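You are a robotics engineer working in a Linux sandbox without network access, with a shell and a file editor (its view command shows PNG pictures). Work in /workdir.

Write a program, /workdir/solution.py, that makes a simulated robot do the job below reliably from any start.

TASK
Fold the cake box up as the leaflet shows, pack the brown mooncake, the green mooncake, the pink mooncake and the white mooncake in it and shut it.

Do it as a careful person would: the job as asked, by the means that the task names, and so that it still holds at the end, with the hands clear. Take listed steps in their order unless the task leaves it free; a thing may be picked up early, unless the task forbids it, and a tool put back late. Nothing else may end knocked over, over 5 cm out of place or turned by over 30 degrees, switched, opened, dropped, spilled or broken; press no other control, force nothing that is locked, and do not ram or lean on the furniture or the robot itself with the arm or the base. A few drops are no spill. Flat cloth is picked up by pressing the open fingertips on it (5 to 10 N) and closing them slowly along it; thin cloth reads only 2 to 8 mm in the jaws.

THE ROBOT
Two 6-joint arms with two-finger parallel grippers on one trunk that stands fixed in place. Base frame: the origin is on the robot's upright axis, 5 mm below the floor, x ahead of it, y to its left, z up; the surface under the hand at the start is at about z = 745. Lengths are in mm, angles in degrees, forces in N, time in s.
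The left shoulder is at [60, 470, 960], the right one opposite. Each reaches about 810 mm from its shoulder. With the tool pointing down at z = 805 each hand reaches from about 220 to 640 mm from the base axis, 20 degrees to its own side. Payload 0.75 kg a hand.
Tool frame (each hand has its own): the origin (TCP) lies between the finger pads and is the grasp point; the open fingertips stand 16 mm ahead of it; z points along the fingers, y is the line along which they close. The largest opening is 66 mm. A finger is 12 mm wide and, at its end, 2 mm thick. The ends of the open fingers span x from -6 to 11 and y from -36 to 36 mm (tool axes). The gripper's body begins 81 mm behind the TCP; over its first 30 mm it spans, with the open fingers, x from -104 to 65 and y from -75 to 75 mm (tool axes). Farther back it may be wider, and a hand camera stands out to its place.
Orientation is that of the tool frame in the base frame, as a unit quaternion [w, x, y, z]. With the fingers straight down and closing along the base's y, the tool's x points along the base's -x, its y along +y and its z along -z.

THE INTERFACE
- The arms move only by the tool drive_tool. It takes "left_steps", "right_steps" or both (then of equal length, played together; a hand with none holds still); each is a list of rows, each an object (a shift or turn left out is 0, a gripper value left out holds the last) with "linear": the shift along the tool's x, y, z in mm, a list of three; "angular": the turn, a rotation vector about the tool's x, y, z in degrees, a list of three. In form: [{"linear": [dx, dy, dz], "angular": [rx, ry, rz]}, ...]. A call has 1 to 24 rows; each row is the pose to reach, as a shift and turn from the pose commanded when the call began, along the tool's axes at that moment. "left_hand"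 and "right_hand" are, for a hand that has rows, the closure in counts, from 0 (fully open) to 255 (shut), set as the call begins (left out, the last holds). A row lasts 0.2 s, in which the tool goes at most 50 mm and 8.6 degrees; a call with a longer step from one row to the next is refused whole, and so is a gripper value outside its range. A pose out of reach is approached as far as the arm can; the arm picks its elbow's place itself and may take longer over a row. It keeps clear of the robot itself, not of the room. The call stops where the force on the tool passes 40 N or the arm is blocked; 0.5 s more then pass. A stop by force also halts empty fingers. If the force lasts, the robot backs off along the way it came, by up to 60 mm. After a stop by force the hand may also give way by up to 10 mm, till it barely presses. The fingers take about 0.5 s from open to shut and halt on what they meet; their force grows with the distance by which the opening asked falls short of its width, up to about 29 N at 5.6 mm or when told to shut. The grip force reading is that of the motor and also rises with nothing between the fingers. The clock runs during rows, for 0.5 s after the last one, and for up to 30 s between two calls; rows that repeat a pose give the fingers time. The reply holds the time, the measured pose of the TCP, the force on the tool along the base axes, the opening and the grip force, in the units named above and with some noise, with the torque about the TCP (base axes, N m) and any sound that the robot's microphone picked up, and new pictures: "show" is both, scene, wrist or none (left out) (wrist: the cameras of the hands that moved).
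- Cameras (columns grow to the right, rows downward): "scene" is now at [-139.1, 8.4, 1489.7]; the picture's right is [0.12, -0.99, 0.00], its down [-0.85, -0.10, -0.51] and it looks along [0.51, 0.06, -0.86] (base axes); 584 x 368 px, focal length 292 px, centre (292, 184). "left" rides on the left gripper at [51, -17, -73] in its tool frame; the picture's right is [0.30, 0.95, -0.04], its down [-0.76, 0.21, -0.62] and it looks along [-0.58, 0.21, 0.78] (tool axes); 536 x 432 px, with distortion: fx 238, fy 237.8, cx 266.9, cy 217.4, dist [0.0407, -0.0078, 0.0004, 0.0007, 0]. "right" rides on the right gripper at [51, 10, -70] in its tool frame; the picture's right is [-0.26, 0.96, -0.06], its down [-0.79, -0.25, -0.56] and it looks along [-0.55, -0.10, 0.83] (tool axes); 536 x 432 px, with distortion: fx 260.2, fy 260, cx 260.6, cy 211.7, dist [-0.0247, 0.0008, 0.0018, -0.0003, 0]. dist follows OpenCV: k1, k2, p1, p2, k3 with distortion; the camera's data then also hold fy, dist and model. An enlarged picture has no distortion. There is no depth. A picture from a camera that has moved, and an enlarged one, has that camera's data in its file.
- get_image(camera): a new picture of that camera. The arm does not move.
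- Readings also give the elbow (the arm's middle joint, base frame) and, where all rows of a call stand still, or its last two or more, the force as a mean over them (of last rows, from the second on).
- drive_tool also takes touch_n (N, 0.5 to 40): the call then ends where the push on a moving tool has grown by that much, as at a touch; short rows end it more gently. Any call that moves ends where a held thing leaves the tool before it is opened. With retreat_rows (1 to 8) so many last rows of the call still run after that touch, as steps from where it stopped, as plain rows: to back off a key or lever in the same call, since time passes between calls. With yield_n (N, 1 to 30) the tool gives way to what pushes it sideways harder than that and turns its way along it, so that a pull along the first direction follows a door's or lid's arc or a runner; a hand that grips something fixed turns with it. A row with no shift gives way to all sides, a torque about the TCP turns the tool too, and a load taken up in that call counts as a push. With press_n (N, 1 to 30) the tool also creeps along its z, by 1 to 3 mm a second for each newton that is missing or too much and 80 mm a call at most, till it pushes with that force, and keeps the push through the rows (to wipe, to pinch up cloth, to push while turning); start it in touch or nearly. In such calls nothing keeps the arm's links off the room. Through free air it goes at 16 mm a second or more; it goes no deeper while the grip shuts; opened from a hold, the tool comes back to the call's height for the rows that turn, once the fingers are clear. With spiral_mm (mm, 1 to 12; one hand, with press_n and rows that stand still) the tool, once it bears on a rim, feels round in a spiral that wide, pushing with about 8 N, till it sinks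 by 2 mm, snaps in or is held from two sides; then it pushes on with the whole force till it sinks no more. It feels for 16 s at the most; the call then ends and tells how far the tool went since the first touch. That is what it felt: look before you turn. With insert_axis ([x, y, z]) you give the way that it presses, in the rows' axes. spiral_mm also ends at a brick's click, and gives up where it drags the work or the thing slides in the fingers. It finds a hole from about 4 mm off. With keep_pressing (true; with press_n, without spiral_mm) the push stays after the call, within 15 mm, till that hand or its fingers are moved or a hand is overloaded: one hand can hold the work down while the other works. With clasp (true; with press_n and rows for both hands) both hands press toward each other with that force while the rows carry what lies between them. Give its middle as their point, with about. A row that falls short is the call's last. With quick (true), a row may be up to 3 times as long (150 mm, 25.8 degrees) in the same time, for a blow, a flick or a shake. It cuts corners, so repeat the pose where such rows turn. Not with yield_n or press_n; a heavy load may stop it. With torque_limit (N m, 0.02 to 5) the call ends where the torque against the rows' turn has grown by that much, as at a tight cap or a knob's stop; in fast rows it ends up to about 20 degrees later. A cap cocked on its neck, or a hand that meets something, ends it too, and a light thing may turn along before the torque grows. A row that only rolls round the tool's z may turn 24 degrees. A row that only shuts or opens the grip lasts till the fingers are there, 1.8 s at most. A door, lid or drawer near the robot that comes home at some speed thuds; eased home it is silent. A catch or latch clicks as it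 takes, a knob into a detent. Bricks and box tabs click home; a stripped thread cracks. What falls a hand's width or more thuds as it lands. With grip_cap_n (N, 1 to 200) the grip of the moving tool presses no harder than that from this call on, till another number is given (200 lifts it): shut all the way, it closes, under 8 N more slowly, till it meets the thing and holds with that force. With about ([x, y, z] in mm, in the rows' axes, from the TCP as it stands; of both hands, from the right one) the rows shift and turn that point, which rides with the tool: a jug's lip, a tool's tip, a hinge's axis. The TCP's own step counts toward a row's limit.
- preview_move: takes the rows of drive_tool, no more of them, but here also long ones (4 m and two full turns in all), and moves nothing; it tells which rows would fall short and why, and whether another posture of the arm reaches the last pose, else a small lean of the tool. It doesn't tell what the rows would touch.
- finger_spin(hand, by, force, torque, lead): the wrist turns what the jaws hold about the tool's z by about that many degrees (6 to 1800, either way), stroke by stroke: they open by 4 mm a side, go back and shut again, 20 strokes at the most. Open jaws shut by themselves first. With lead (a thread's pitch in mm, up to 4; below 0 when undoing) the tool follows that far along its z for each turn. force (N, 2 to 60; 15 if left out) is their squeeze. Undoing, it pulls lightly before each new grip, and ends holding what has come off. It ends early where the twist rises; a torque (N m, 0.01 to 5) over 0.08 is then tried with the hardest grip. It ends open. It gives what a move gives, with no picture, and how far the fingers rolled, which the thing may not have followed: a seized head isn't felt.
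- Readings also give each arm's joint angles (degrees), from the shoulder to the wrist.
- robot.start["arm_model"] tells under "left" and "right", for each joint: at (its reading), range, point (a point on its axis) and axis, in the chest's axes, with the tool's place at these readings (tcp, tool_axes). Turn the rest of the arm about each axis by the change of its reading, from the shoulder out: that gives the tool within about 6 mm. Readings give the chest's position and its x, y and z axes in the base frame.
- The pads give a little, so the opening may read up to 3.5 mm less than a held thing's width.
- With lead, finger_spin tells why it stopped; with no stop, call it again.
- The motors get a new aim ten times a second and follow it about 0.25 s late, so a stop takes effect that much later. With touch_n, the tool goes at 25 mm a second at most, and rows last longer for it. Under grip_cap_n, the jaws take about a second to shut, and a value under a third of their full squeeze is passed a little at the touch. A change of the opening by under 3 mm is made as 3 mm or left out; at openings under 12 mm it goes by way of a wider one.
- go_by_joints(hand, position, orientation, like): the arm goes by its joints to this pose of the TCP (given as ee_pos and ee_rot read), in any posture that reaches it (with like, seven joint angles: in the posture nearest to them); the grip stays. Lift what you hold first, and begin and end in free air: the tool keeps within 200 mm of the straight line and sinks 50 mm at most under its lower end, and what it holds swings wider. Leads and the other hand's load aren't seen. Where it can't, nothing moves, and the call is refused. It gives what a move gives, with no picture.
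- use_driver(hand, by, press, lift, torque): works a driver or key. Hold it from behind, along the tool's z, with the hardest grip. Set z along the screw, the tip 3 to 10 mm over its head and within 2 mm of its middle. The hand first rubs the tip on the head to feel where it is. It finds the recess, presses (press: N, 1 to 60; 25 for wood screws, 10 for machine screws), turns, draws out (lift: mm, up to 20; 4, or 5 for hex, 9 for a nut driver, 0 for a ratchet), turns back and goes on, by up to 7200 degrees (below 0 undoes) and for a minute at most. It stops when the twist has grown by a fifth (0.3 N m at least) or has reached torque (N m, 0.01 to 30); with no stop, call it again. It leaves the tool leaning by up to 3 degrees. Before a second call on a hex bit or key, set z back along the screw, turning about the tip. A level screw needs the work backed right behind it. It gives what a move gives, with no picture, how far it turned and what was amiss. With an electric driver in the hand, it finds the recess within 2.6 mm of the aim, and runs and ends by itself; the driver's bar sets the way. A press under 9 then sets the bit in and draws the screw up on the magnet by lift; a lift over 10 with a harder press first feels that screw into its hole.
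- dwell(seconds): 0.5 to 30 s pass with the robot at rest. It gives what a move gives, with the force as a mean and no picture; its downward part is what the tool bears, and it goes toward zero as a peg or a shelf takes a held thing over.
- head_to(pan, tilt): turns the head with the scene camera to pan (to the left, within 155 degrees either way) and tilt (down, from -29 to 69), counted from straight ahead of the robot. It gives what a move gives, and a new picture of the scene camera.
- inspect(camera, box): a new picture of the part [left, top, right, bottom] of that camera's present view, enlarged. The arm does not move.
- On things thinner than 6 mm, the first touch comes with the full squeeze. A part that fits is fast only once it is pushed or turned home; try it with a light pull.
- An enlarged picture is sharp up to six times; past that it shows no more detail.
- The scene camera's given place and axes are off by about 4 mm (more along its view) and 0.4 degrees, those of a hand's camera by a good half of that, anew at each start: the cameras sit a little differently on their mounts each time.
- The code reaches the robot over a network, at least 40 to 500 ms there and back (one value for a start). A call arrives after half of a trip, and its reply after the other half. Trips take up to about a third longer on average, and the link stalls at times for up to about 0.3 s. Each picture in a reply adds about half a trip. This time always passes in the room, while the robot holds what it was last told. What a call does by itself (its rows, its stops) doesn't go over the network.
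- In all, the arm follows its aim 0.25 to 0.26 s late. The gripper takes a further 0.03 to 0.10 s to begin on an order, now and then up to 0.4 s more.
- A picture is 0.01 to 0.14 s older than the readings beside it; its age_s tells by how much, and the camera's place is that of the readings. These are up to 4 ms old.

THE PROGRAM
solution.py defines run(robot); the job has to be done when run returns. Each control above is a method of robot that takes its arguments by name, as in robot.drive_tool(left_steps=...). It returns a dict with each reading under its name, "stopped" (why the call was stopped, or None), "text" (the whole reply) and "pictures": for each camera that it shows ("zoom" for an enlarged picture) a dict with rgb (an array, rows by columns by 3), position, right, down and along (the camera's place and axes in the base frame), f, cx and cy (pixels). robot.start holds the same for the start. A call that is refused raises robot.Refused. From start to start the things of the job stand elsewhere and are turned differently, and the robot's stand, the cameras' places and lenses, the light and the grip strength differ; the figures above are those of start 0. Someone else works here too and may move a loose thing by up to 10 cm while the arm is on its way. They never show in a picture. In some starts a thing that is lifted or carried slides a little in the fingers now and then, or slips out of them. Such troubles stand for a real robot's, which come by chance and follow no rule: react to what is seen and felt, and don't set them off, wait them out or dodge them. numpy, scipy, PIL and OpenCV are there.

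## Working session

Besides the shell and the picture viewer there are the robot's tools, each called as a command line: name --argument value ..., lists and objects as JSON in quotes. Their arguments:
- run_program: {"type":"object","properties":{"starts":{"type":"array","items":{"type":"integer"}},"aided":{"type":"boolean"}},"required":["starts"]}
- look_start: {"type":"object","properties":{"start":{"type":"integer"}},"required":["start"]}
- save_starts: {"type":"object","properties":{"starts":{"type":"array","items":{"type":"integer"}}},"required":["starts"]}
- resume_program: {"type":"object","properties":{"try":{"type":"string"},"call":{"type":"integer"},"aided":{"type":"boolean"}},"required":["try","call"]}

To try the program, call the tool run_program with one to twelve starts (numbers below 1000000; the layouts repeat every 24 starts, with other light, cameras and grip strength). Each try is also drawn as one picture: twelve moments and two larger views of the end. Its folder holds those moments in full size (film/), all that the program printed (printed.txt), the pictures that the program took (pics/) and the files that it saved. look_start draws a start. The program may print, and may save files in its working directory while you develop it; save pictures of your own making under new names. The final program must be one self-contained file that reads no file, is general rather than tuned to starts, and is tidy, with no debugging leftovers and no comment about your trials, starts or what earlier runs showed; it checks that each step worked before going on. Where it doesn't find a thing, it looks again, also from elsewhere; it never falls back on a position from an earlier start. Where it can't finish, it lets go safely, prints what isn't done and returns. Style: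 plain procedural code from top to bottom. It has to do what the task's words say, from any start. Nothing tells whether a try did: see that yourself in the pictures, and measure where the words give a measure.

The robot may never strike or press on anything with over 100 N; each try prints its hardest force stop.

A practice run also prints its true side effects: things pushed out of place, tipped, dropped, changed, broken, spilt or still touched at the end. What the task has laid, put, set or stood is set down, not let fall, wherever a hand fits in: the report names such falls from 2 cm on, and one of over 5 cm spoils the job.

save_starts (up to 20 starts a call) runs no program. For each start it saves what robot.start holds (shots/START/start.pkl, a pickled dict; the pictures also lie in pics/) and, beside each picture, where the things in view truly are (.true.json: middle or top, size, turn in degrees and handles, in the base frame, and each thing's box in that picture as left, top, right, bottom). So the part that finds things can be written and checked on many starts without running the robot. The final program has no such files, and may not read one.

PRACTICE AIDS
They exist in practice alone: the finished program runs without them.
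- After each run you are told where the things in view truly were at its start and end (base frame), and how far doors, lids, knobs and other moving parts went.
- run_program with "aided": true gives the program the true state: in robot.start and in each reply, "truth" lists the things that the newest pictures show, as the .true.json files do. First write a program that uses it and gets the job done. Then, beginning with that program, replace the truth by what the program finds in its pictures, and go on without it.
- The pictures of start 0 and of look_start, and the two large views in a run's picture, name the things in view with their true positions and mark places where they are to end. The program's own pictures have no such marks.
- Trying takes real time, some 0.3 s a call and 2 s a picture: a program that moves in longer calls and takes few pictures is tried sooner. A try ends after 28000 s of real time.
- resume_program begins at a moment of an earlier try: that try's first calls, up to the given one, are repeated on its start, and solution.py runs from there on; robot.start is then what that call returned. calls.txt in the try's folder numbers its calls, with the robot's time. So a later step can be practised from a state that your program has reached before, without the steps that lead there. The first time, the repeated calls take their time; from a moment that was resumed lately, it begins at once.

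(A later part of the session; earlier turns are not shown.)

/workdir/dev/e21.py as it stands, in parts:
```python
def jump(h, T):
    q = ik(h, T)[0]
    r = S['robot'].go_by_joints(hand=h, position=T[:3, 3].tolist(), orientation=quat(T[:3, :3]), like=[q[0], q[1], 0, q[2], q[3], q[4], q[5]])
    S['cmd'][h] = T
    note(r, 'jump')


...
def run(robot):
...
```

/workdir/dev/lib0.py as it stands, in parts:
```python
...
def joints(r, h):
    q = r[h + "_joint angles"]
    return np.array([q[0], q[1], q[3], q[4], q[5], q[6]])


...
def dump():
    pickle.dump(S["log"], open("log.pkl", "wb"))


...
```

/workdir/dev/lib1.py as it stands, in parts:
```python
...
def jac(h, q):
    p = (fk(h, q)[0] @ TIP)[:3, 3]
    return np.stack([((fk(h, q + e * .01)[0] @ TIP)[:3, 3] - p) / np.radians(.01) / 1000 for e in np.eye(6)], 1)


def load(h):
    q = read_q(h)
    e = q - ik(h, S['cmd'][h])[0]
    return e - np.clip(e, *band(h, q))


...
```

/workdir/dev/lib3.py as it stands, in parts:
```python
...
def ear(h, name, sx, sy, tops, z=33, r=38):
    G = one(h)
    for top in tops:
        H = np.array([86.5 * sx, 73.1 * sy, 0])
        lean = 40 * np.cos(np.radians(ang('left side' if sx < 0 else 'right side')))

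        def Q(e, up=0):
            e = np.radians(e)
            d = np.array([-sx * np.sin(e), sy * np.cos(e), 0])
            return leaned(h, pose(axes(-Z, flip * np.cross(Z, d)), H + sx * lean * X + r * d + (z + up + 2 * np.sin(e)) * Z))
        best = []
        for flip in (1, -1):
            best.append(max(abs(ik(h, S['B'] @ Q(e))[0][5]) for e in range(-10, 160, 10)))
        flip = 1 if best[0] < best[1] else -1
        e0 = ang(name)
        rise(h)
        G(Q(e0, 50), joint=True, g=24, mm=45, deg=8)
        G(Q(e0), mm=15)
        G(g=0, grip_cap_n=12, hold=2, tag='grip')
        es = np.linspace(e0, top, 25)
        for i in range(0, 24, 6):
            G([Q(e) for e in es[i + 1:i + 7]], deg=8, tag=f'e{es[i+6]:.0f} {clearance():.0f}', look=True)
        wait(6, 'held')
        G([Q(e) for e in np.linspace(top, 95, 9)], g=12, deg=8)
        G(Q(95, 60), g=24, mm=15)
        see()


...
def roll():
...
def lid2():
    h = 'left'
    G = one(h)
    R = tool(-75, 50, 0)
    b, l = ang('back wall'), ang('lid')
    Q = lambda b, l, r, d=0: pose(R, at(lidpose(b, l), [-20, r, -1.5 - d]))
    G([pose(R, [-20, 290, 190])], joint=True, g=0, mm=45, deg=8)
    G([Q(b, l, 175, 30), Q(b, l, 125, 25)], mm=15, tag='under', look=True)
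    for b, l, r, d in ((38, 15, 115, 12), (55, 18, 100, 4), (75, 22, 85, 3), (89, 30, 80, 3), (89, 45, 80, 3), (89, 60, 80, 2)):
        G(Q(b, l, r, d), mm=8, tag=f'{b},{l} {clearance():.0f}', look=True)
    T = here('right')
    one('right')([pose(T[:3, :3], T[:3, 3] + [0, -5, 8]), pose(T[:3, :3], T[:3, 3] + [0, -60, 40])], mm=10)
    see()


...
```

View /tmp/a.png

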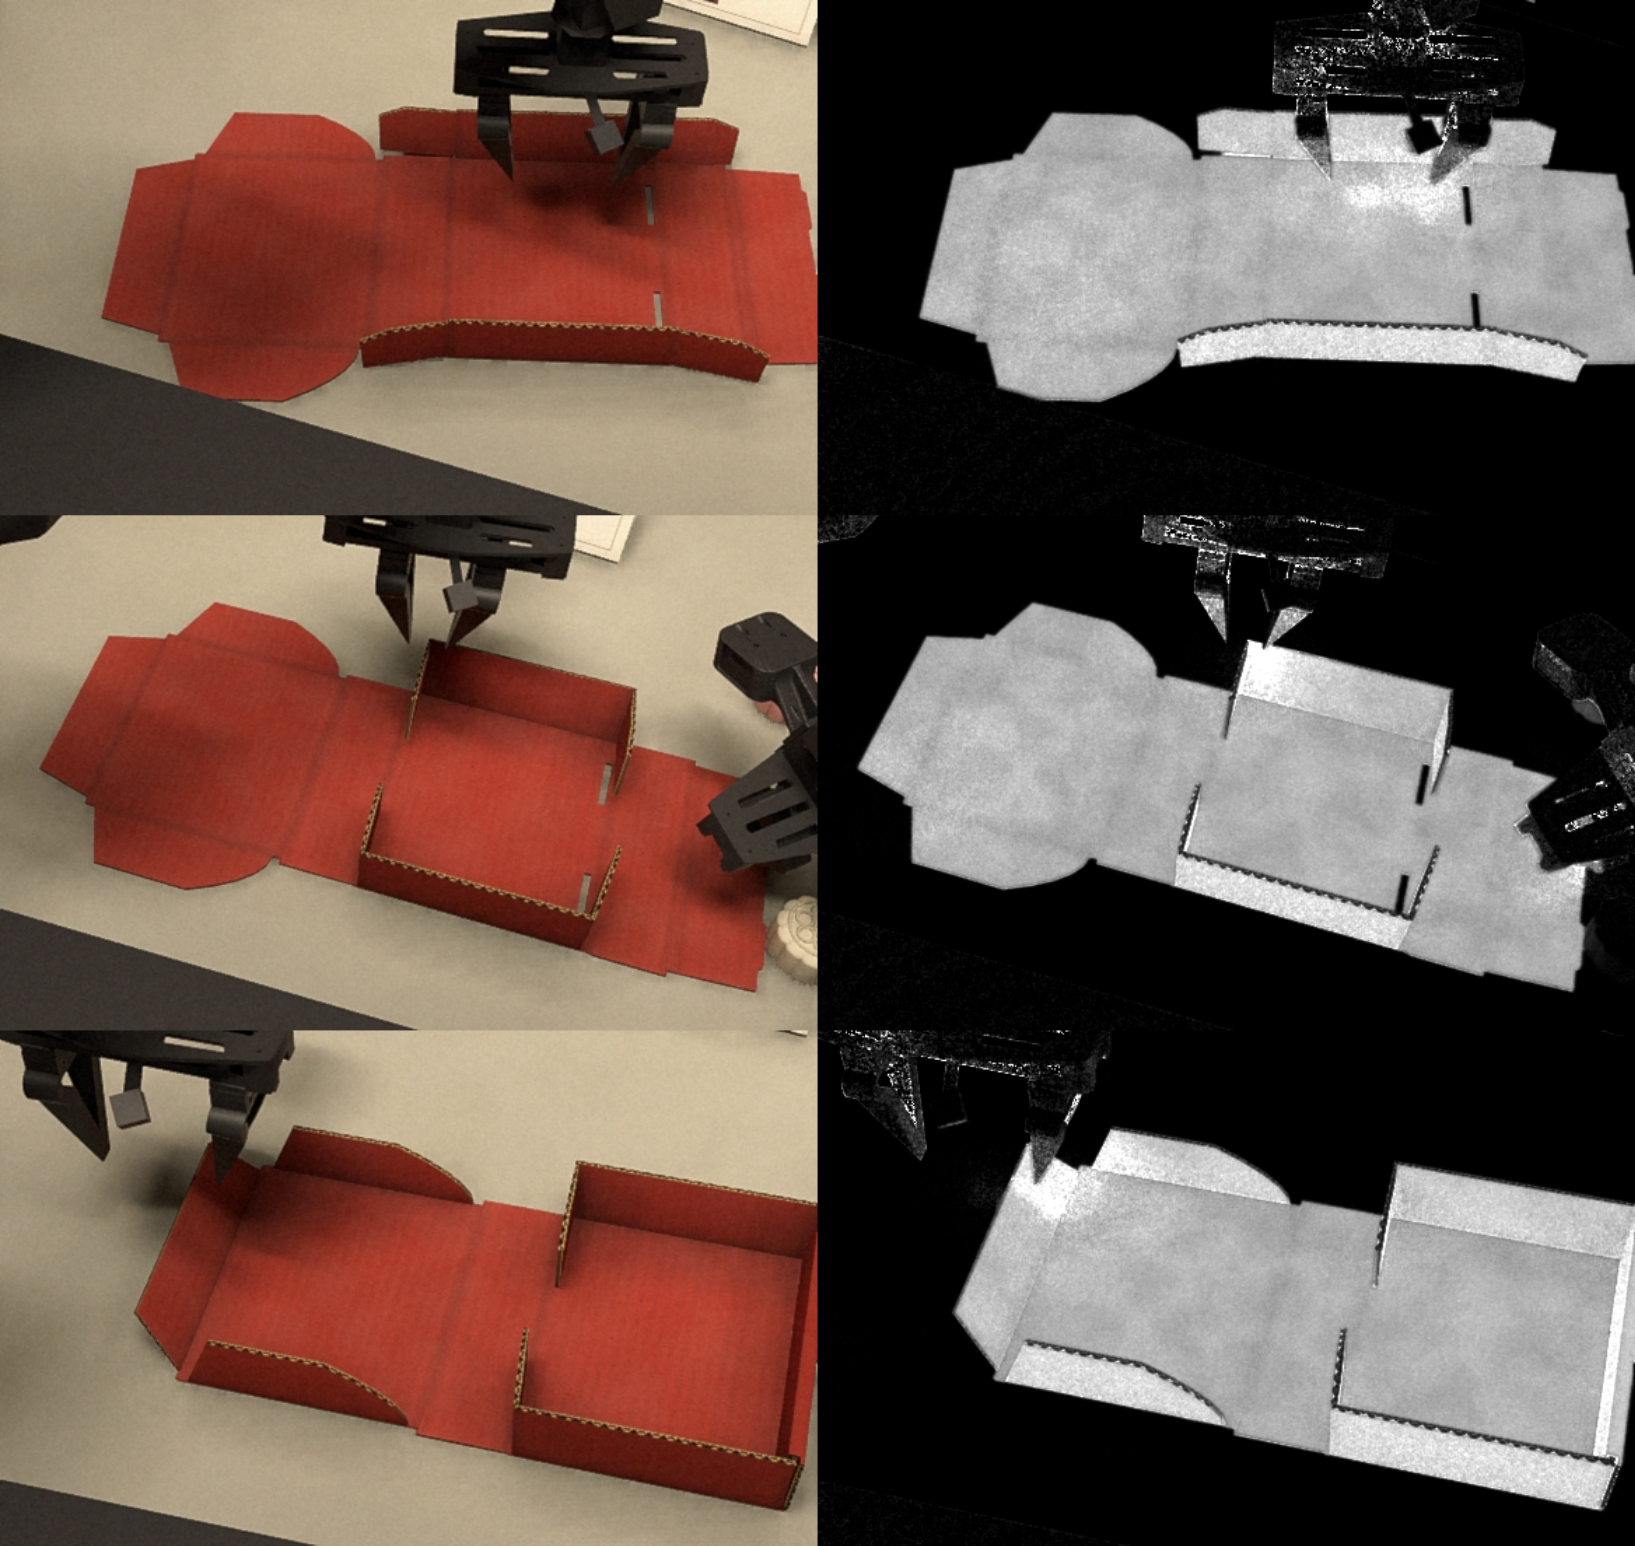

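```bash
mkdir -p /workdir/src && cd /workdir && cat > src/a_geom.py <<'EOF'
"""Folds the roll-end cake box, packs the four mooncakes and shuts it.

Lengths are in mm, angles in degrees, forces in N. Poses are 4 x 4 matrices. The box frame has its origin
on the middle of the box's floor, with y toward the lid and z up. A hand's pose is that of the point
between its fingertips.
"""
import cv2
import numpy as np
from scipy.optimize import least_squares
from scipy.spatial.transform import Rotation

X, Y, Z = np.eye(3)
HANDS = ("left", "right")
SIDE = {"left": 1, "right": -1}

# What the program knows of the robot and the work; run() fills it.
S = {}


# ---------------------------------------------------------------- geometry

def unit(v):
    return np.asarray(v, float) / np.linalg.norm(v)


def sin(a):
    return np.sin(np.radians(a))


def cos(a):
    return np.cos(np.radians(a))


def bearing(x, y):
    return np.degrees(np.arctan2(y, x))


def rot(axis, angle):
    return cv2.Rodrigues(unit(axis) * np.radians(angle))[0]


def pose(R, p):
    T = np.eye(4)
    T[:3, :3], T[:3, 3] = R, p
    return T


def shift(p):
    return pose(np.eye(3), p)


def inv(T):
    return np.linalg.inv(T)


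def at(T, points):
    return np.asarray(points, float) @ T[:3, :3].T + T[:3, 3]


def twist(v):
    """The pose of a shift v[:3] and a rotation vector v[3:]."""
    return pose(cv2.Rodrigues(np.radians(v[3:]))[0], v[:3])


def untwist(T):
    return np.r_[T[:3, 3], Rotation.from_matrix(T[:3, :3]).as_rotvec(degrees=True)]


def between(A, B, u):
    return A @ twist(u * untwist(inv(A) @ B))


def apart(A, B):
    """Distance and angle between two poses."""
    return np.linalg.norm(untwist(inv(A) @ B).reshape(2, 3), axis=1)


def level(x, y, z, turn):
    return pose(rot(Z, turn), [x, y, z])


def heading(T):
    return bearing(T[0, 0], T[1, 0])


# ---------------------------------------------------------------- the box

def mirrored(half):
    return half + [(-x, y) for x, y in reversed(half)]


def box_panels():
    """Each panel's parent, a point of its crease, the direction away from the crease, and its flat outline."""
    rows = {
        "floor": (None, (0, 0), Y, mirrored([(86.5, -76.6), (86.5, 76.6)])),
        "front wall": ("floor", (0, -76.6), -Y, mirrored([(88.5, -127.5), (88.5, -76.6)])),
        "wall top": ("front wall", (0, -127.5), -Y, mirrored([(84, -134.3), (84.4, -127.5)])),
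        "inner wall": ("wall top", (0, -134.3), -Y, mirrored(
            [(29.7, -183.5), (32.7, -186.5), (63, -186.5), (66, -183.5), (81, -183.5), (84, -134.3)])),
        "back wall": ("floor", (0, 76.6), Y, mirrored([(86.7, 76.6), (86.7, 127.5)])),
        "lid": ("back wall", (0, 127.5), Y, mirrored([(82.6, 127.5), (82.6, 271)])),
        "lid flap": ("lid", (0, 271), Y, mirrored([(77, 271), (65.3, 313)])),
    }
    side = [(86.5, -73.1), (138, -73.1), (138, 73.1), (86.5, 73.1)]
    ear = [(136, 73.1), (136, 112.5), (126, 132.5), (90.3, 132.5), (90.3, 73.1)]
    wing = [(82.1, 135), (91, 136.5), (99, 141.5), (108, 151), (117, 164.5), (125.3, 181), (125.3, 247), (82.1, 265)]
    for name, s in (("left", -1), ("right", 1)):
        rows[name + " side"] = ("floor", (86.5 * s, 0), s * X, np.multiply(side, (s, 1)))
        rows[name + " wing"] = ("lid", (82.1 * s, 214), s * X, np.multiply(wing, (s, 1)))
        for end, t in ((" front ear", -1), (" back ear", 1)):
            rows[name + end] = (name + " side", (86.5 * s, 73.1 * t), t * Y, np.multiply(ear, (s, t)))
    panels = {}
    for name, (parent, crease, out, outline) in rows.items():
        outline = np.array(outline, np.float32)
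        if cv2.contourArea(outline, True) < 0:
            outline = outline[::-1].copy()
        panels[name] = {"parent": parent, "crease": np.r_[crease, -CARD / 2], "out": out, "outline": outline}
    return panels


CARD = 3
PANELS = box_panels()


def on_blank(p):
    return any(cv2.pointPolygonTest(q["outline"], (float(p[0]), float(p[1])), False) >= 0 for q in PANELS.values())


def panel_edges(name):
    """The ends and the outward normal of each edge of a flat panel."""
    corners = np.pad(PANELS[name]["outline"].astype(float), ((0, 0), (0, 1)))
    return [(a, b, unit(np.cross(b - a, Z))) for a, b in zip(corners, np.roll(corners, -1, 0))]


def panel_faces(name):
    """The corners, normal and redness of each face of a flat panel; cut edges are not red."""
    edges = panel_edges(name)
    top = np.array([a for a, _, _ in edges])
    rims = [(np.array([a, b, b - CARD * Z, a - CARD * Z]), n, 1 if on_blank((a + b + n) / 2) else .3)
            for a, b, n in edges]
    return rims + [(top, Z, 1), (top - CARD * Z, -Z, 1)]


FACES = {name: panel_faces(name) for name in PANELS}


def folded(name, angles):
    """The motion that takes a panel from the flat blank to its place at these fold angles."""
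    panel = PANELS[name]
    if panel["parent"] is None:
        return np.eye(4)
    R = rot([panel["out"][1], -panel["out"][0], 0], angles[name])
    return folded(panel["parent"], angles) @ pose(R, panel["crease"] - R @ panel["crease"])


# ---------------------------------------------------------------- the arms

TIP = shift([2.5, 0, 16])
DOWN = np.diag([-1., 1, -1])


def shoulder(hand):
    return np.array([60., 470 * SIDE[hand], 960])


def forward(hand, q):
    """The tool's pose, the elbow and the wrist at six joint angles."""
    s = SIDE[hand]
    upper = rot(Z, -s * q[0]) @ rot(Y, q[1])
    fore = upper @ rot(Y, q[2] - 90)
    R = fore @ rot(X, -s * q[3]) @ rot(Y, q[4]) @ rot(X, -s * q[5]) @ rot(Y, 90)
    elbow = shoulder(hand) + upper @ [59.55, 0, 300]
    wrist = elbow + 300 * fore[:, 0]
    return pose(R, wrist + 199.7 * R[:, 2]), elbow, wrist


def joints_for(hand, T):
    """The six joint angles for a tool pose; beyond reach, those of the stretched arm."""
    s = SIDE[hand]
    w = at(T, [0, 0, -199.7]) - shoulder(hand)
    a, b = 305.85, 300
    d = min(np.linalg.norm(w), a + b - 1e-3)
    swing, rise = bearing(w[0], w[1]), bearing(np.hypot(w[0], w[1]), w[2])
    upper = 78.773 - rise - np.degrees(np.arccos((a * a + d * d - b * b) / (2 * a * d)))
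    fore = np.degrees(np.arccos((b * b + d * d - a * a) / (2 * b * d))) - rise
    M = (rot(Z, swing) @ rot(Y, fore)).T @ T[:3, :3] @ rot(Y, -90)
    return np.array([-s * swing, upper, fore + 90 - upper, -s * bearing(-M[2, 0], M[1, 0]),
                     np.degrees(np.arccos(np.clip(M[0, 0], -1, 1))), -s * bearing(M[0, 2], M[0, 1])])


def reachable(hand, T):
    """Whether the fingertips can take this pose in the base frame with a margin at every joint."""
    q = joints_for(hand, T @ inv(TIP))
    inside = np.all(q > [-100, -30, 36, -85, 25, -165]) and np.all(q < [100, 66, 140, 85, 121, 165])
    return inside and forward(hand, q)[2][0] > 200


def tool(azimuth, tilt, roll=0):
    """The fingers pointing down, tipped toward an azimuth and rolled about themselves."""
    return rot(Z, azimuth) @ rot(Y, -tilt) @ DOWN @ rot(Z, roll)

EOF
cat > src/c_vision.py <<'EOF'

# ---------------------------------------------------------------- seeing the box

def stated_pose(picture):
    u, _, vt = np.linalg.svd(np.stack([picture["right"], picture["down"], picture["along"]], 1))
    return pose(u @ vt, picture["position"])


def pixels(picture, C, points):
    """Where points lie in a picture taken from the camera pose C."""
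    d = (np.asarray(points, float) - C[:3, 3]) @ C[:3, :3]
    z = np.maximum(d[..., 2], 1)
    x, y = d[..., 0] / z, d[..., 1] / z
    if picture.get("dist") is not None:
        k1, k2, p1, p2, k3 = picture["dist"]
        r = np.minimum(x * x + y * y, 3.5)
        g = 1 + r * (k1 + r * (k2 + r * k3))
        x, y = x * g + 2 * p1 * x * y + p2 * (r + 2 * x * x), y * g + p1 * (r + 2 * y * y) + 2 * p2 * x * y
    uv = [picture["cx"] - .5 + picture["f"] * x, picture["cy"] - .5 + picture.get("fy", picture["f"]) * y]
    return np.clip(np.stack(uv, -1), -5000, 5000)


def sample(image, uv):
    return cv2.remap(image.astype(np.float32), uv.astype(np.float32), None, cv2.INTER_LINEAR)


def blur(image, sigma):
    return cv2.GaussianBlur(image, (0, 0), sigma)


def disc(radius):
    return cv2.getStructuringElement(cv2.MORPH_ELLIPSE, (2 * radius + 1, 2 * radius + 1))


def redness(picture):
    """How much each pixel looks like the card (0 to 1), and where the dark robot is not in the way."""
    red, green = (picture["rgb"][..., k].astype(np.float32) + 1 for k in (0, 1))
    table = green >= np.percentile(green, 80)
    red, green = red / np.median(red[table]), green / np.median(green[table])
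    card = np.clip((red - green) / (red + green) / .44, 0, 1)
    dark = blur(red, 1) < np.where(blur(card, 1) < .5, .4, .12)
    dark = cv2.dilate(cv2.erode(dark.astype(np.uint8), disc(2)), disc(5))
    return card, 1 - dark.astype(np.float32)


def draw_box(picture, C, angles):
    """The redness that a camera at C, in the box frame, would see of the box at these fold angles."""
    height, width = picture["rgb"].shape[:2]
    image = np.zeros((2 * height, 2 * width), np.float32)
    nearness = np.zeros_like(image)
    f, centre = 2 * picture["f"], 2 * np.array([picture["cx"], picture["cy"]]) - .5
    for name, faces in FACES.items():
        T = inv(C) @ folded(name, angles)
        for corners, normal, value in faces:
            p, n = at(T, corners), T[:3, :3] @ normal
            if n @ p[0] > -10:
                continue
            uv = centre + f * p[:, :2] / p[:, 2:]
            u0, v0 = np.maximum(uv.min(0), 0).astype(int)
            u1, v1 = np.minimum(uv.max(0) + 2, image.shape[::-1]).astype(int)
            if u1 <= u0 or v1 <= v0:
                continue
            face = np.zeros((v1 - v0, u1 - u0), np.uint8)
            cv2.fillPoly(face, [np.round((uv - (u0, v0)) * 16).astype(np.int32)], 1, shift=4)
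            n = n / (n @ p[0])
            near = np.add.outer(np.float32(n[1] * (np.arange(v0, v1) - centre[1]) / f + n[2]),
                                np.float32(n[0] * (np.arange(u0, u1) - centre[0]) / f)) * face
            image[v0:v1, u0:u1][near > nearness[v0:v1, u0:u1]] = value
            np.maximum(nearness[v0:v1, u0:u1], near, out=nearness[v0:v1, u0:u1])
    return cv2.resize(image, (width, height), interpolation=cv2.INTER_AREA)


def fit_box(picture, C, B, angles, search):
    """Fits the box's place and fold angles to a scene picture; search maps panels to the angles worth trying.

    Returns the pose, the angles and the share of the box's area that the fit leaves unexplained.
    """
    card, clear = redness(picture)
    names = [name for name in angles if angles[name] or name in search]
    x = np.array([B[0, 3], B[1, 3], heading(B)] + [angles[name] for name in names], float)
    steps = np.array([1, 1, .3] + [.5 if name in ("back wall", "lid") else 1.5 for name in names])

    def drawn(x):
        return draw_box(picture, inv(level(x[0], x[1], B[2, 3], x[2])) @ C, {**angles, **dict(zip(names, x[3:]))})

    def misfit(x, scale):
        d = cv2.resize((drawn(x) - card) * clear, None, fx=1 / scale, fy=1 / scale, interpolation=cv2.INTER_AREA)
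        return blur(d, 1).ravel()

    def refine(x, count, scale):
        d = np.diag(steps * scale * .7)[:count]
        J = np.stack([misfit(x + e, scale) - misfit(x - e, scale) for e in d]) / 2
        H = J @ J.T + .3 / scale * np.eye(count)
        for _ in range(4):
            x = x - np.clip(np.linalg.solve(H, J @ misfit(x, scale)), -2, 2) @ d
        return x

    for scale in (16, 6, 2):
        x = refine(x, 3, scale)
    for name, trials in search.items():
        tried = np.tile(x, (len(trials), 1))
        tried[:, 3 + names.index(name)] = trials
        x = min(tried, key=lambda x: np.sum(misfit(x, 1) ** 2))
    for scale in (2, 1):
        x = refine(x, len(x), scale)
    box = drawn(x) * clear
    unexplained = np.sum(np.abs(box - card) * cv2.dilate(box, disc(8)) * clear) / (box.sum() + 1)
    return level(x[0], x[1], B[2, 3], x[2]), {**angles, **dict(zip(names, x[3:]))}, unexplained


def fit_camera(picture, C, angles, reach):
    """Fits a camera's pose in the box frame to the edges of the panels that lie flat, searched within reach pixels.

    Returns the pose and the weights of its errors, or None if too few edges are seen.
    """
    points = [(a + (b - a) * u, n) for name in PANELS if np.allclose(folded(name, angles), np.eye(4))
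              for a, b, n in panel_edges(name) for u in np.arange(2, np.linalg.norm(b - a) - 1, 4) / np.linalg.norm(b - a)]
    points, normals = np.array([(p, n) for p, n in points if not on_blank(p + 5 * n)]).transpose(1, 0, 2)
    card, clear = redness(picture)
    layers = np.dstack([picture["rgb"][..., 0].astype(float) - picture["rgb"][..., 1], card, clear])
    v = np.zeros(6)
    for width in np.r_[np.geomspace(reach, 3, 7), 3]:
        uv = pixels(picture, C @ twist(v), points)
        along = pixels(picture, C @ twist(v), points + np.cross(Z, normals)) - uv
        along /= np.linalg.norm(along, axis=1, keepdims=True) + 1e-9
        across = along[:, ::-1] * (-1, 1)
        t = np.arange(-width - 3, width + 3.1, .5)
        line = uv[:, None] + t[:, None] * across[:, None]
        tone, red, free = sum(sample(layers, line + k * along[:, None]) for k in (-1, 0, 1)).transpose(2, 0, 1) / 3
        t, drop = t[6:-6], tone[:, 4:-8] - tone[:, 8:-4]
        score = drop * (red[:, :-12] > .6) * (red[:, 12:] < .45) * (free[:, :-12] + free[:, 12:] > 1.99)
        score *= 1 - .5 * np.abs(t) / width
        k, i = np.arange(len(uv)), np.clip(score.argmax(1), 1, len(t) - 2)
        before, peak, after = drop[k, i - 1], drop[k, i], drop[k, i + 1]
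        offset = t[i] + .25 * np.clip((before - after) / np.minimum(before - 2 * peak + after, -1e-3), -2, 2)
        found = score[k, i] > 8
        if found.sum() < 25:
            return None
        edge = (uv + offset[:, None] * across)[found]
        prior = np.diag([15.] * 3 + [4.] * 3) ** 2
        for _ in range(4):
            r = [np.sum((pixels(picture, C @ twist(v + e), points[found]) - edge) * across[found], 1)
                 for e in np.eye(7, 6) * .01]
            J, r = (r[:6] - r[6]) / .01, r[6]
            weight = 1 / (1 + (5 * r / width) ** 2) * (3 / width) ** 2
            H = (J * weight) @ J.T + inv(prior)
            v = v - np.linalg.solve(H, J @ (weight * r) + inv(prior) @ v)
    if np.median(np.abs(r)) > .6:
        return None
    return C @ twist(v), np.linalg.cholesky(inv(inv(H) + np.diag([.3] * 3 + [.1] * 3) ** 2)).T, found.sum(), np.median(np.abs(r))

EOF
cat > /tmp/t1.py <<'EOF'
import glob,pickle,time
for f in ('a_geom','c_vision'): exec(open(f'/workdir/src/{f}.py').read())
np.set_printoptions(suppress=True,precision=1,linewidth=200)
FLAT={n:0 for n in PANELS if n!='floor'}
for st in range(24):
    L=pickle.load(open(glob.glob(f'/workdir/runs/05[12]_start{st}/log.pkl')[0],'rb'))
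    b={t['name']:t for t in L[0]['r']['truth']}['cake box']
    B=level(*b['centre'][:2],b['foot_top_z'][1],b['yaw'])
    out=[]
    for l in L:
        if l['tag'] in('cal','blank'):
            h,pic=list(l['pics'].items())[0]
            C=inv(B)@stated_pose(pic)
            r=fit_camera(pic,C,FLAT,45 if h!='zoom' else 20)
            out.append('--' if r is None else f"{r[2]}/{r[3]:.1f}/{apart(C,r[0])[1]:.0f}")
    print(st,*out)
EOF
time python3 /tmp/t1.py
```

```text
Traceback (most recent call last):
  File "/tmp/t1.py", line 12, in <module>
    h,pic=list(l['pics'].items())[0]
          ~~~~~~~~~~~~~~~~~~~~~~~^^^
IndexError: list index out of range

real	0m0.916s
user	0m0.827s
sys	0m0.165s
```

```bash
cd /workdir && sed -i "s/if l\['tag'\] in('cal','blank'):/if l['tag'] in('cal','blank') and l['pics']:/" /tmp/t1.py && time python3 /tmp/t1.py
```

```text
0 385/0.1/0 245/0.2/3 311/0.1/3 278/0.2/3 229/0.1/4 155/0.3/3 229/0.1/4 136/0.1/4 242/0.1/4 275/0.1/4 192/0.1/4 288/0.1/1 288/0.1/1 249/0.1/1 280/0.1/1 277/0.1/1 290/0.1/1 285/0.1/1 316/0.1/1 238/0.1/1 184/0.1/1
1 346/0.1/1 232/0.1/6 -- 288/0.1/7 253/0.1/7 218/0.1/7 150/0.2/6 152/0.1/7 222/0.1/5 277/0.1/7 256/0.2/6 115/0.1/2 113/0.1/2 125/0.1/2 89/0.1/2 94/0.1/2 283/0.1/2 192/0.1/2 296/0.1/2 118/0.2/2 126/0.1/2
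2 376/0.1/1 245/0.2/5 -- 332/0.1/5 289/0.2/5 227/0.1/5 157/0.3/5 137/0.1/5 156/0.1/5 247/0.2/4 288/0.1/5 129/0.1/7 213/0.1/6 240/0.1/7 203/0.1/6 252/0.1/7 219/0.1/6 186/0.1/6 308/0.1/6 135/0.1/6 128/0.2/6
3 269/0.1/0 195/0.1/3 180/0.1/3 -- 168/0.1/3 102/0.1/2 145/0.1/3 98/0.1/3 203/0.1/3 190/0.1/3 147/0.2/3 213/0.2/8 163/0.1/7 188/0.1/8 176/0.1/8 211/0.1/8 167/0.1/8 173/0.1/8 151/0.1/8 154/0.1/8 125/0.1/8
4 387/0.2/1 255/0.2/5 164/0.1/4 309/0.3/4 236/0.2/5 176/0.1/5 213/0.2/5 77/0.1/5 222/0.1/5 248/0.2/4 313/0.2/4 279/0.1/6 268/0.1/6 260/0.1/6 301/0.1/6 307/0.1/6 328/0.1/6 239/0.1/5 210/0.1/5 207/0.1/5 105/0.1/6
5 388/0.1/1 259/0.2/4 169/0.1/4 289/0.2/3 247/0.2/3 183/0.1/3 211/0.2/3 80/0.1/5 202/0.1/4 242/0.1/3 308/0.2/3 284/0.1/3 274/0.1/3 263/0.1/3 243/0.1/3 179/0.1/2 194/0.1/2 185/0.1/3 194/0.1/2 156/0.2/2 112/0.1/3
6 278/0.1/1 228/0.1/1 176/0.1/1 -- 202/0.1/1 177/0.1/1 115/0.1/2 109/0.1/1 79/0.1/0 202/0.1/1 151/0.1/1 210/0.1/5 191/0.1/4 231/0.1/4 202/0.1/4 209/0.1/6 173/0.1/5 152/0.1/5 174/0.1/5 95/0.1/4 124/0.1/3
7 388/0.1/1 275/0.2/2 165/0.1/2 274/0.2/2 226/0.1/2 193/0.1/2 168/0.1/1 82/0.0/2 230/0.1/1 185/0.2/2 263/0.1/2 319/0.1/7 296/0.1/7 319/0.1/7 277/0.1/7 252/0.1/7 192/0.1/6 155/0.1/7 322/0.1/7 308/0.1/7 147/0.1/7
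8 387/0.1/1 283/0.2/3 160/0.1/3 283/0.2/2 237/0.2/2 175/0.1/2 189/0.1/2 74/0.1/2 234/0.1/2 261/0.1/2 306/0.2/2 302/0.1/1 258/0.1/2 324/0.1/1 218/0.1/1 238/0.1/2 264/0.1/2 247/0.1/1 293/0.1/2 303/0.1/2 318/0.1/1
9 303/0.1/1 181/0.2/2 -- 209/0.1/2 228/0.2/2 229/0.2/2 103/0.1/3 121/0.1/3 187/0.1/3 137/0.1/3 180/0.1/3 116/0.1/4 232/0.1/4 246/0.1/4 210/0.1/4 179/0.1/4 184/0.1/4 144/0.1/4 183/0.1/4 156/0.1/4 146/0.1/4
10 286/0.2/1 188/0.2/2 113/0.1/1 -- 168/0.2/1 99/0.1/2 79/0.1/1 119/0.2/1 -- 265/0.2/1 254/0.1/1 91/0.1/5 76/0.1/6 61/0.1/5 191/0.2/6 218/0.1/6 265/0.1/6 219/0.1/6 127/0.1/5 83/0.2/6 80/0.1/5
11 367/0.1/0 225/0.1/4 279/0.1/4 221/0.1/5 206/0.1/5 151/0.2/5 215/0.1/5 145/0.2/5 246/0.2/5 221/0.1/5 224/0.2/4 163/0.1/8 253/0.1/7 250/0.1/7 247/0.1/7 244/0.1/8 274/0.1/8 294/0.1/8 295/0.1/8 255/0.1/7 99/0.1/7
12 343/0.2/0 204/0.1/6 -- 249/0.2/6 171/0.1/5 293/0.3/6 229/0.2/5 186/0.1/6 76/0.1/5 79/0.1/6 175/0.1/6 213/0.1/2 -- 152/0.1/2 217/0.1/2 209/0.2/2 138/0.1/2 161/0.1/2 123/0.1/2 123/0.1/2 110/0.1/2
13 389/0.1/0 -- -- 290/0.1/2 181/0.1/2 293/0.2/2 257/0.1/2 92/0.2/2 78/0.1/2 232/0.1/2 272/0.1/2 183/0.2/6 118/0.1/7 283/0.1/7 271/0.1/7 268/0.1/7 227/0.1/6 150/0.1/6 173/0.1/6 125/0.1/6 102/0.1/6
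14 388/0.1/0 291/0.1/3 109/0.2/3 175/0.1/3 254/0.1/4 265/0.2/3 107/0.1/3 87/0.1/3 242/0.1/3 257/0.1/3 257/0.1/2 104/0.2/3 294/0.1/3 285/0.1/3 255/0.1/3 191/0.1/3 174/0.1/3 202/0.1/3 194/0.1/3 129/0.2/3 149/0.1/3
15 383/0.1/0 216/0.1/3 -- 291/0.2/3 155/0.1/3 270/0.3/3 252/0.2/3 87/0.2/4 84/0.1/3 250/0.2/3 216/0.1/2 189/0.1/2 129/0.1/2 267/0.1/2 257/0.1/2 222/0.1/2 143/0.1/2 168/0.1/1 136/0.1/1 103/0.1/1 82/0.1/2
16 386/0.1/0 253/0.2/5 323/0.1/6 261/0.1/6 144/0.2/5 226/0.1/6 270/0.1/6 118/0.1/6 249/0.1/6 226/0.1/6 298/0.2/5 287/0.1/2 271/0.1/2 256/0.1/2 285/0.1/2 186/0.1/3 220/0.1/3 189/0.1/3 187/0.1/3 132/0.1/3 108/0.2/2
17 347/0.1/0 196/0.2/4 -- 172/0.1/5 155/0.3/5 92/0.1/5 163/0.2/5 171/0.1/5 246/0.1/5 309/0.1/5 142/0.1/5 75/0.1/1 259/0.1/1 94/0.1/2 179/0.1/1 253/0.1/1 88/0.1/2 160/0.2/1 78/0.1/1 113/0.1/1 90/0.1/1
18 379/0.1/0 -- 235/0.2/6 257/0.2/5 -- 209/0.2/5 160/0.3/6 105/0.2/5 184/0.2/6 193/0.1/5 270/0.1/5 90/0.1/2 132/0.2/3 82/0.1/2 68/0.1/2 288/0.1/2 181/0.1/2 211/0.1/2 264/0.2/2 79/0.1/1 78/0.1/2
19 385/0.1/0 233/0.2/3 68/0.1/4 296/0.1/3 298/0.2/3 148/0.3/3 121/0.1/3 202/0.1/3 245/0.1/3 243/0.1/3 174/0.1/3 112/0.1/2 124/0.1/2 149/0.1/1 93/0.1/2 284/0.1/1 294/0.1/2 283/0.1/2 223/0.1/2 205/0.2/2 101/0.1/2
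20 385/0.2/0 253/0.2/1 168/0.1/1 299/0.2/1 241/0.2/1 80/0.1/1 71/0.1/1 259/0.1/0 223/0.2/1 305/0.2/1 142/0.2/1 232/0.1/2 256/0.1/2 272/0.1/2 310/0.1/2 326/0.1/2 361/0.1/2 222/0.1/2 200/0.1/2 178/0.1/2 110/0.1/2
21 385/0.1/1 250/0.2/1 -- 219/0.1/1 149/0.3/1 99/0.1/1 194/0.2/1 198/0.1/1 320/0.2/1 210/0.1/1 -- 278/0.1/3 235/0.1/3 289/0.1/3 204/0.1/3 152/0.1/3 271/0.1/3 222/0.1/3 255/0.1/3 171/0.1/4 155/0.1/3
22 386/0.1/1 250/0.1/3 302/0.2/3 300/0.2/3 137/0.2/3 225/0.1/2 239/0.2/2 108/0.1/2 240/0.1/2 201/0.1/3 320/0.1/3 277/0.1/1 276/0.1/1 197/0.1/1 255/0.1/1 298/0.1/1 186/0.1/1 230/0.1/1 182/0.1/1 209/0.1/1 175/0.1/1
23 387/0.2/0 247/0.2/3 155/0.1/2 298/0.3/2 235/0.1/2 183/0.1/3 191/0.2/3 80/0.1/3 231/0.1/3 235/0.2/3 313/0.2/3 256/0.1/5 320/0.1/5 265/0.1/5 341/0.1/5 289/0.1/5 273/0.1/5 319/0.1/5 223/0.1/5 330/0.1/5 327/0.1/5
real	0m36.976s
user	0m36.388s
sys	0m0.461s
```

```bash
cd /workdir && sed -i 's/\.T, found.sum(), np.median(np.abs(r))/.T/' src/c_vision.py && cat > /tmp/t2.py <<'EOF'
import glob,pickle,time,sys
for f in ('a_geom','c_vision'): exec(open(f'/workdir/src/{f}.py').read())
np.set_printoptions(suppress=True,precision=1,linewidth=200)
FLAT={n:0 for n in PANELS if n!='floor'}
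def read_pose(r,h):
    w,x,y,z=r[h+'_ee_rot'];return pose(Rotation.from_quat([x,y,z,w]).as_matrix(),r[h+'_ee_pos'])
def read_q(r,h):
    q=np.delete(r[h+'_joint angles'],2)
    return joints_for(h,pose(between(read_pose(r,h),forward(h,q)[0],.5)[:3,:3],r[h+'_ee_pos']))
def truebox(r):
    T={t['name'].replace('cake box ',''):t for t in r['truth']}
    a,b=[0j],[complex(*T['cake box']['centre'][:2])]
    for k,v in {'left side': (-86.5, 0), 'right side': (86.5, 0), 'front wall': (0, -76.6), 'back wall': (0, 76.6),'lid': (0, 127.5), 'lid flap': (0, 271)}.items():
        if k in T: a.append(complex(*v));b.append(complex(*T[k]['pivot'][:2]))
    a,b=np.array(a),np.array(b)
    g=np.angle(((b-b.mean())*np.conj(a-a.mean())).sum()+3000*np.exp(1j*np.radians(T['cake box']['yaw'])))
    o=b.mean()-a.mean()*np.exp(1j*g);c=T['cake box']
    return level(o.real,o.imag,(c['centre'][2]+1.5+c['foot_top_z'][1])/2,np.degrees(g))
OUT={}
for st in range(24):
    t0=time.time()
    L=pickle.load(open(glob.glob(f'/workdir/runs/05[12]_start{st}/log.pkl')[0],'rb'))
    head=[l for l in L if l['tag']=='head'][0];Bt=truebox(head['r'])
    pic=head['pics']['scene'];C=stated_pose(pic)
    # initial detection
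    card,clear=redness(pic)
    xs,ys=np.arange(-100,1100,6.),np.arange(-700,1000,6.)
    P=np.stack([*np.meshgrid(xs,ys),np.full((len(ys),len(xs)),748)],-1)
    top=sample((card-.5)*clear,pixels(pic,C,P))
    best=[]
    for turn in range(-180,180,3):
        t=np.zeros((111,111),np.float32)
        for q in PANELS.values(): cv2.fillPoly(t,[np.int32(q['outline']@rot(Z,turn)[:2,:2].T/6+55.5)],1)
        _,s,_,(i,j)=cv2.minMaxLoc(cv2.filter2D(top,-1,t,borderType=cv2.BORDER_CONSTANT))
        best.append((s,xs[i],ys[j],turn))
    _,x,y,turn=max(best);B=level(x,y,748,turn)
    l=[l for l in L if l['tag']=='blank'][0];pic=l['pics']['zoom']
    B,_,un=fit_box(pic,stated_pose(pic),B,FLAT,{})
    views=[];M={}
    for l in L:
        if l['tag'] in('cal','blank') and l['pics']:
            h,pic=list(l['pics'].items())[0]
            r=fit_camera(pic,inv(B)@stated_pose(pic),FLAT,45 if h!='zoom' else 10)
            if r is None: continue
            q=read_q(l['r'],h) if h!='zoom' else None
            views.append((h,q,stated_pose(pic),*r))
            if q is not None: M.setdefault(h,[]).append(untwist(inv(forward(h,q)[0])@stated_pose(pic)))
    M={h:twist(np.mean(v,0)) for h,v in M.items()}
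    views=[(h,q if q is None else (q+joints_for(h,C@inv(M[h])))/2,C,F,W) for h,q,C,F,W in views]
    sig=np.r_[([2]*6+[2]*3+[.25]*3)*2,4,4,6,.4,.4,.4]
    def cam(x,h,q,C):
        if q is None: return C@twist(x[24:30])
        k=12*HANDS.index(h);return forward(h,q+x[k:k+6])[0]@M[h]@twist(x[k+6:k+12])
    def f(x):
        Bx=level(*x[30:34])
        return np.concatenate([W@untwist(inv(Bx@F)@cam(x,h,q,C)) for h,q,C,F,W in views]+[x[:30]/sig])
    s=least_squares(f,np.r_[np.zeros(30),B[:3,3],heading(B)],loss='soft_l1',x_scale='jac')
    x=s.x;cov=inv(s.jac.T@s.jac)
    # tip std relative to the scene camera's idea of a point at B
    def rel(x,h):
        T=pose(tool(-SIDE[h]*55,5,SIDE[h]*40),[390,5,x[32]*0+s.x[32]]);q=joints_for(h,T@inv(TIP));k=12*HANDS.index(h)
        p=(forward(h,q+x[k:k+6])[0]@TIP)[:3,3]
        C0=cam(s.x,0,None,C);d=at(inv(C0),T[:3,3]);C1=cam(x,0,None,C);d=C1[:3,:3]@d
        return p-(C1[:3,3]+d*(x[32]-C1[2,3])/d[2])
    sd=[np.sqrt(np.diag(J@cov@J.T)) for J in [np.stack([(rel(x+e*.01,h)-rel(x,h))/.01 for e in np.eye(34)],1) for h in HANDS]]
    print(st,len(views),f'{un:.2f}',untwist(inv(Bt)@B)[[0,1,2,5]],round(s.cost),untwist(inv(Bt)@level(*x[30:34]))[[0,1,2,5]],'sd',*sd,x[:6],x[12:18],f'{time.time()-t0:.0f}s')
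    OUT[st]=(x,M,Bt)
pickle.dump(OUT,open('/tmp/cal.pkl','wb'))
EOF
python3 /tmp/t2.py
```

```text
0 21 0.06 [-2.6 -7.3 -0.2  0.3] 36 [-3.9  1.7 -0.1  0.3] sd [2.1 1.7 1. ] [2.  1.7 0.8] [ 0.4 -0.5  0.7 -1.8  0.3 -1.8] [-0.3  0.  -0.   1.5  0.3 -0.8] 4s
1 20 0.12 [ 3.2  7.6  0.2 -0.4] 62 [-1.3 -5.8  1.1 -0.3] sd [2.1 1.7 1. ] [2.1 1.7 0.9] [-1.2 -0.7  0.4  4.1  0.8  1.6] [-0.5 -0.6  0.3  1.6  1.7 -1.4] 4s
2 20 0.19 [0.5 3.4 1.2 0.3] 34 [ 3.6 -4.9  2.1 -0.6] sd [2.1 1.9 0.8] [2.  1.9 0.9] [-0.5 -0.4  0.2  3.2 -1.   1.1] [ 0.1 -0.  -0.4 -2.6  3.  -3.7] 5s
3 20 0.03 [ 1.8  0.6 -0.8  0.3] 31 [ 1.5 -9.4 -2.5 -0.9] sd [2.1 1.7 1.1] [2.  1.7 0.8] [ 1.5  0.6 -0.6 -1.4 -2.5  0.8] [ 0.2  0.7 -0.7 -3.2  1.1 -4.6] 4s
4 21 0.11 [-18.3  -0.4  11.8  -0.5] 46 [-4.2 -0.3  0.8  0.2] sd [2.3 1.7 0.9] [2.2 1.7 1.1] [-0.6 -0.5  0.4  1.9  0.9  2.8] [-0.2 -0.4  0.7 -0.2  0.9 -5.7] 4s
5 21 0.03 [-6.3  8.7 -1.2 -0.1] 41 [-5.3  2.4  1.8  0.5] sd [2.2 1.6 0.8] [2.1 1.7 0.8] [-0.4 -0.4 -0.1  1.   2.4  2.5] [ 1.  -0.1  0.1 -1.7  0.1 -1. ] 4s
6 20 0.07 [-11.3   9.9   5.8   1. ] 49 [4.7 2.4 1.4 0.8] sd [2.2 1.8 1. ] [2.1 1.8 1. ] [-1.  -0.1  0.3  0.2 -0.1 -0.1] [-1.2 -0.5 -0.3  5.2 -1.5 -3.8] 4s
7 21 0.04 [-10.2   2.9   1.8  -0.1] 36 [-4.2  2.6 -1.5  0.5] sd [2.2 1.7 0.9] [2.2 1.7 0.7] [-0.4 -0.1  0.1  1.   1.6 -0.6] [ 1.8  0.4 -0.5 -4.2 -0.1 -2.3] 5s
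8 21 0.13 [-12.5  -2.9   9.8  -0.2] 35 [-1.9  1.9 -0.   0.2] sd [2.2 1.7 0.8] [2.1 1.7 0.7] [-0.8 -0.2  0.1  1.7  0.8 -0.3] [-0.5 -0.3  0.4  1.5 -0.2 -2.3] 4s
9 20 0.11 [-7.5 10.2  9.2  0.4] 27 [ 0.5 -6.7  0.2 -0.5] sd [2.  1.7 0.9] [2.  1.7 1.1] [ 0.8  0.1 -0.4 -0.2 -1.8 -0.8] [-0.9  0.1 -0.2  0.3  1.6  2.9] 4s
10 19 0.03 [ 6.2  0.6  3.8 -0.5] 42 [-1.8 -3.  -1.4  0.1] sd [2.1 1.7 1. ] [2.  1.8 0.9] [-0.2  0.2 -0.3  1.3  0.5 -1. ] [ 0.5  0.6 -0.1 -2.9  0.8 -2.8] 4s
11 21 0.18 [ -5.8 -18.5  11.8   0.1] 38 [-2.8 -5.8  0.6  0.2] sd [2.1 1.7 0.8] [2.  1.7 0.8] [-1.1 -0.3 -0.1  3.4  1.8  0.4] [ 1.5  0.3 -0.  -4.8  1.1 -2.6] 5s
12 19 0.05 [11.9 -1.3 -4.2 -0. ] 37 [-1.5 -0.6  1.5  0. ] sd [2.  1.6 0.9] [2.  1.6 1. ] [-0.5 -0.1  0.   1.7  0.7  4.1] [-0.2 -0.3  0.1  0.9  0.5  1. ] 4s
13 19 0.09 [-3.9 -0.1  4.2  0.2] 34 [ 0.6  0.4 -1.9  0.3] sd [2.2 1.7 0.8] [2.1 1.7 0.9] [ 0.5  0.4 -0.2 -1.9  0.3  0.7] [ 0.7  0.5 -0.3 -1.6 -0.4 -4.8] 4s
14 21 0.05 [ 8.2 -5.8 -4.2  0.3] 40 [ 2.1  4.3 -1.5  0.9] sd [2.1 1.7 0.9] [2.  1.7 1. ] [ 0.3  0.2 -0.2 -2.2  1.   0.2] [ 1.   0.3 -0.1 -1.  -2.7  1.8] 5s
15 20 0.10 [ 3.1 -3.  -2.2  0.1] 40 [-2.9  1.  -0.5 -0.1] sd [2.  1.6 0.9] [2.  1.6 0.9] [ 1.3  0.4 -0.3 -3.3  0.4  3.9] [-0.3 -0.1  0.2  0.9  0.9 -0.1] 4s
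16 21 0.05 [-9.2  1.9  3.8  0.2] 43 [ 0.8 -2.6  3.  -0. ] sd [2.  1.8 0.8] [2.  1.8 0.7] [-1.3 -0.6  0.1  4.   0.   0.9] [-0.8 -0.4  0.1  1.9  0.9  0.3] 4s
17 20 0.10 [ 3.4  0.1  2.8 -0.2] 20 [ 8.1  1.3 -0.2 -0.6] sd [2.2 1.8 1. ] [2.1 1.9 0.6] [ 1.5  0.  -0.1 -3.2 -2.5 -0.3] [-1.  -0.2 -0.1  1.6  0.  -1. ] 4s
18 19 0.07 [ 4.  -6.3  1.2 -0. ] 45 [-4.4 -0.6  1.6  0.4] sd [2.1 1.7 1. ] [2.  1.7 1. ] [-0.1 -0.5 -0.2  0.4  2.1 -4.6] [ 0.5  0.2 -0.2 -1.   0.6 -1.4] 3s
19 21 0.10 [-5.5 -3.7 11.8  0.3] 32 [-6.7  1.9 -0.8  0.8] sd [2.1 1.7 0.9] [2.  1.6 0.9] [-0.7 -0.2  0.1 -0.1  3.1 -0.9] [ 1.3  0.   0.1 -1.3 -1.3  2.2] 4s
20 21 0.23 [-7.4 -3.6 11.8  0.1] 35 [ 0.2 -2.9  0.8 -0.2] sd [2.1 1.7 0.8] [2.  1.7 0.7] [ 0.7  0.3 -0.7 -0.6  0.6  1.1] [ 0.1  0.  -0.1 -1.4  1.1 -0.3] 3s
21 19 0.16 [-12.6   1.   12.2   0.4] 22 [ 1.1  1.1 -1.4  0.1] sd [2.1 1.9 0.9] [2.  1.9 0.8] [ 0.2 -0.   0.2 -0.9 -0.5  0.8] [-0.  -0.2  0.1  0.5 -1.   2.6] 4s
22 21 0.17 [ 5.   5.8 -2.8 -0.7] 43 [-3.2  1.3 -0.7  0.2] sd [2.1 1.8 0.8] [2.  1.8 0.8] [ 0.9  0.1 -0.2 -2.6  1.3  1.3] [-0.3  0.2 -0.1  1.   0.9 -0.1] 5s
23 21 0.12 [-7.4 -2.4 11.8  0.2] 47 [-0.1  3.  -1.2  0.8] sd [2.1 1.8 0.8] [2.  1.8 0.8] [-1.3 -0.4  0.5  2.3  0.1  0.1] [ 1.6  0.5 -0.  -3.5 -3.  -0.5] 6s
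```

```bash
cd /workdir && sed -i "s/'sd',\*sd,x\[:6\],x\[12:18\],f'{time.time()-t0:.0f}s')/'sd',np.sqrt(np.diag(cov))[30:],x[6:12],x[18:24],x[24:30])/; s/for st in range(24)/for st in (1,3,9,17,19)/; s#/tmp/cal.pkl#/tmp/cal2.pkl#" /tmp/t2.py && python3 /tmp/t2.py; python3 - <<'EOF'
import pickle
L=pickle.load(open('/workdir/runs/051_start3/log.pkl','rb'))
for l in L[3:7]:
    for k,p in l['pics'].items(): print(k,{a:b for a,b in p.items() if a!='rgb'})
print(L[8]['r']['text'][:1500])
EOF
```

```text
1 20 0.12 [ 3.2  7.6  0.2 -0.4] 62 [-1.3 -5.8  1.1 -0.3] sd [0.9 0.9 1.3 0.1] [ 0.4  2.1 -3.2 -0.   0.  -0. ] [-0.8 -1.7 -4.1 -0.   0.3  0.1] [-1.5  1.7 -6.2 -0.5  0.2  0. ]
3 20 0.03 [ 1.8  0.6 -0.8  0.3] 31 [ 1.5 -9.4 -2.5 -0.9] sd [0.8 0.7 1.5 0.1] [-0.6 -0.9  1.1  0.1 -0.2 -0.1] [ 0.9 -1.9  2.1  0.1  0.3  0.1] [ 1.7 -0.1 -4.9  0.   0.5  0.8]
9 20 0.11 [-7.5 10.2  9.2  0.4] 27 [ 0.5 -6.7  0.2 -0.5] sd [0.6 0.6 1.3 0.1] [-1.8  0.   2.8 -0.  -0.4 -0.1] [ 0.2 -1.4  2.5  0.   0.1  0.1] [ 1.2 -0.3  1.5  0.3  0.5  0.4]
17 20 0.10 [ 3.4  0.1  2.8 -0.2] 20 [ 8.1  1.3 -0.2 -0.6] sd [0.8 0.6 1.2 0.1] [-0.7  0.1  0.6 -0.3  0.1  0.1] [-2.  -1.6 -0.3 -0.   0.1  0.1] [-7.5 -5.2  0.5 -0.2  0.6  0.2]
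19 21 0.10 [-5.5 -3.7 11.8  0.3] 32 [-6.7  1.9 -0.8  0.8] sd [0.7 0.6 1.  0.1] [-0.3 -1.1  1.8 -0.2 -0.1 -0. ] [ 0.7  2.5 -2.6 -0.1  0.   0. ] [-1.2  0.6 -3.3 -0.3 -0.2 -0.3]
scene {'position': array([-132.3,   13.1, 1498.3]), 'right': array([ 0.1736, -0.9848,  0.    ]), 'down': array([-0.777 , -0.137 , -0.6145]), 'along': array([ 0.6051,  0.1067, -0.7889]), 'f': 233.8, 'cx': 292.0, 'cy': 184.0, 'age_s': 0.083}
zoom {'position': array([-132.3,   13.1, 1498.3]), 'right': array([ 0.1736, -0.9848,  0.    ]), 'down': array([-0.7769, -0.137 , -0.6145]), 'along': array([ 0.6052,  0.1067, -0.7889]), 'f': 707.5, 'cx': 124.1, 'cy': 176.4, 'age_s': 0.082}
zoom {'position': array([-132.3,   13.1, 1498.3]), 'right': array([ 0.1736, -0.9848,  0.    ]), 'down': array([-0.7769, -0.137 , -0.6145]), 'along': array([ 0.6052,  0.1067, -0.7889]), 'f': 662.8, 'cx': 464.9, 'cy': 222.3, 'age_s': 0.094}
zoom {'position': array([-132.3,   13.1, 1498.3]), 'right': array([ 0.1736, -0.9848,  0.    ]), 'down': array([-0.7769, -0.137 , -0.6145]), 'along': array([ 0.6052,  0.1067, -0.7889]), 'f': 887.0, 'cx': 495.0, 'cy': 136.6, 'age_s': 0.069}
t: 14.4
left_ee_pos: [403.1, 444.9, 918.4]
left_ee_rot: [0.017, 0.957, 0.29, 0.021]
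left_force: [-8.0, 0.7, -0.7]
left_mean force: [-7.56, 0.93, -0.75]
left_wrist_torque: [-0.03, -0.1, 0.15]
left_finger_gap: 65.9
left_grip_force: 0.0
left_joint angles: [3.6, 1.7, 0.0, 116.2, 1.1, 59.1, -143.2]
left_elbow: [128.0, 466.0, 1258.1]
right_ee_pos: [300.1, -558.4, 976.2]
right_ee_rot: [-0.008, -0.002, 1.0, 0.004]
right_force: [8.0, -1.0, 2.4]
right_mean force: [8.23, -1.85, 2.3]
right_wrist_torque: [0.03, 0.06, -0.07]
right_finger_gap: 65.9
right_grip_force: 0.0
right_joint angles: [-20.3, -16.4, 0.0, 123.6, 0.1, 73.7, -20.5]
right_elbow: [34.2, -461.1, 1264.9]
left joints allow a turn about the tool's z of: [30.0, -320.0]
chest position: [-0.2, 0.1, 960.1]
chest axes: [[1.0, 0.0, 0.0], [0.0, 1.0, 0.0], [0.0, 0.0, 1.0]]
head pan, tilt: [10.0, 52.1]
```

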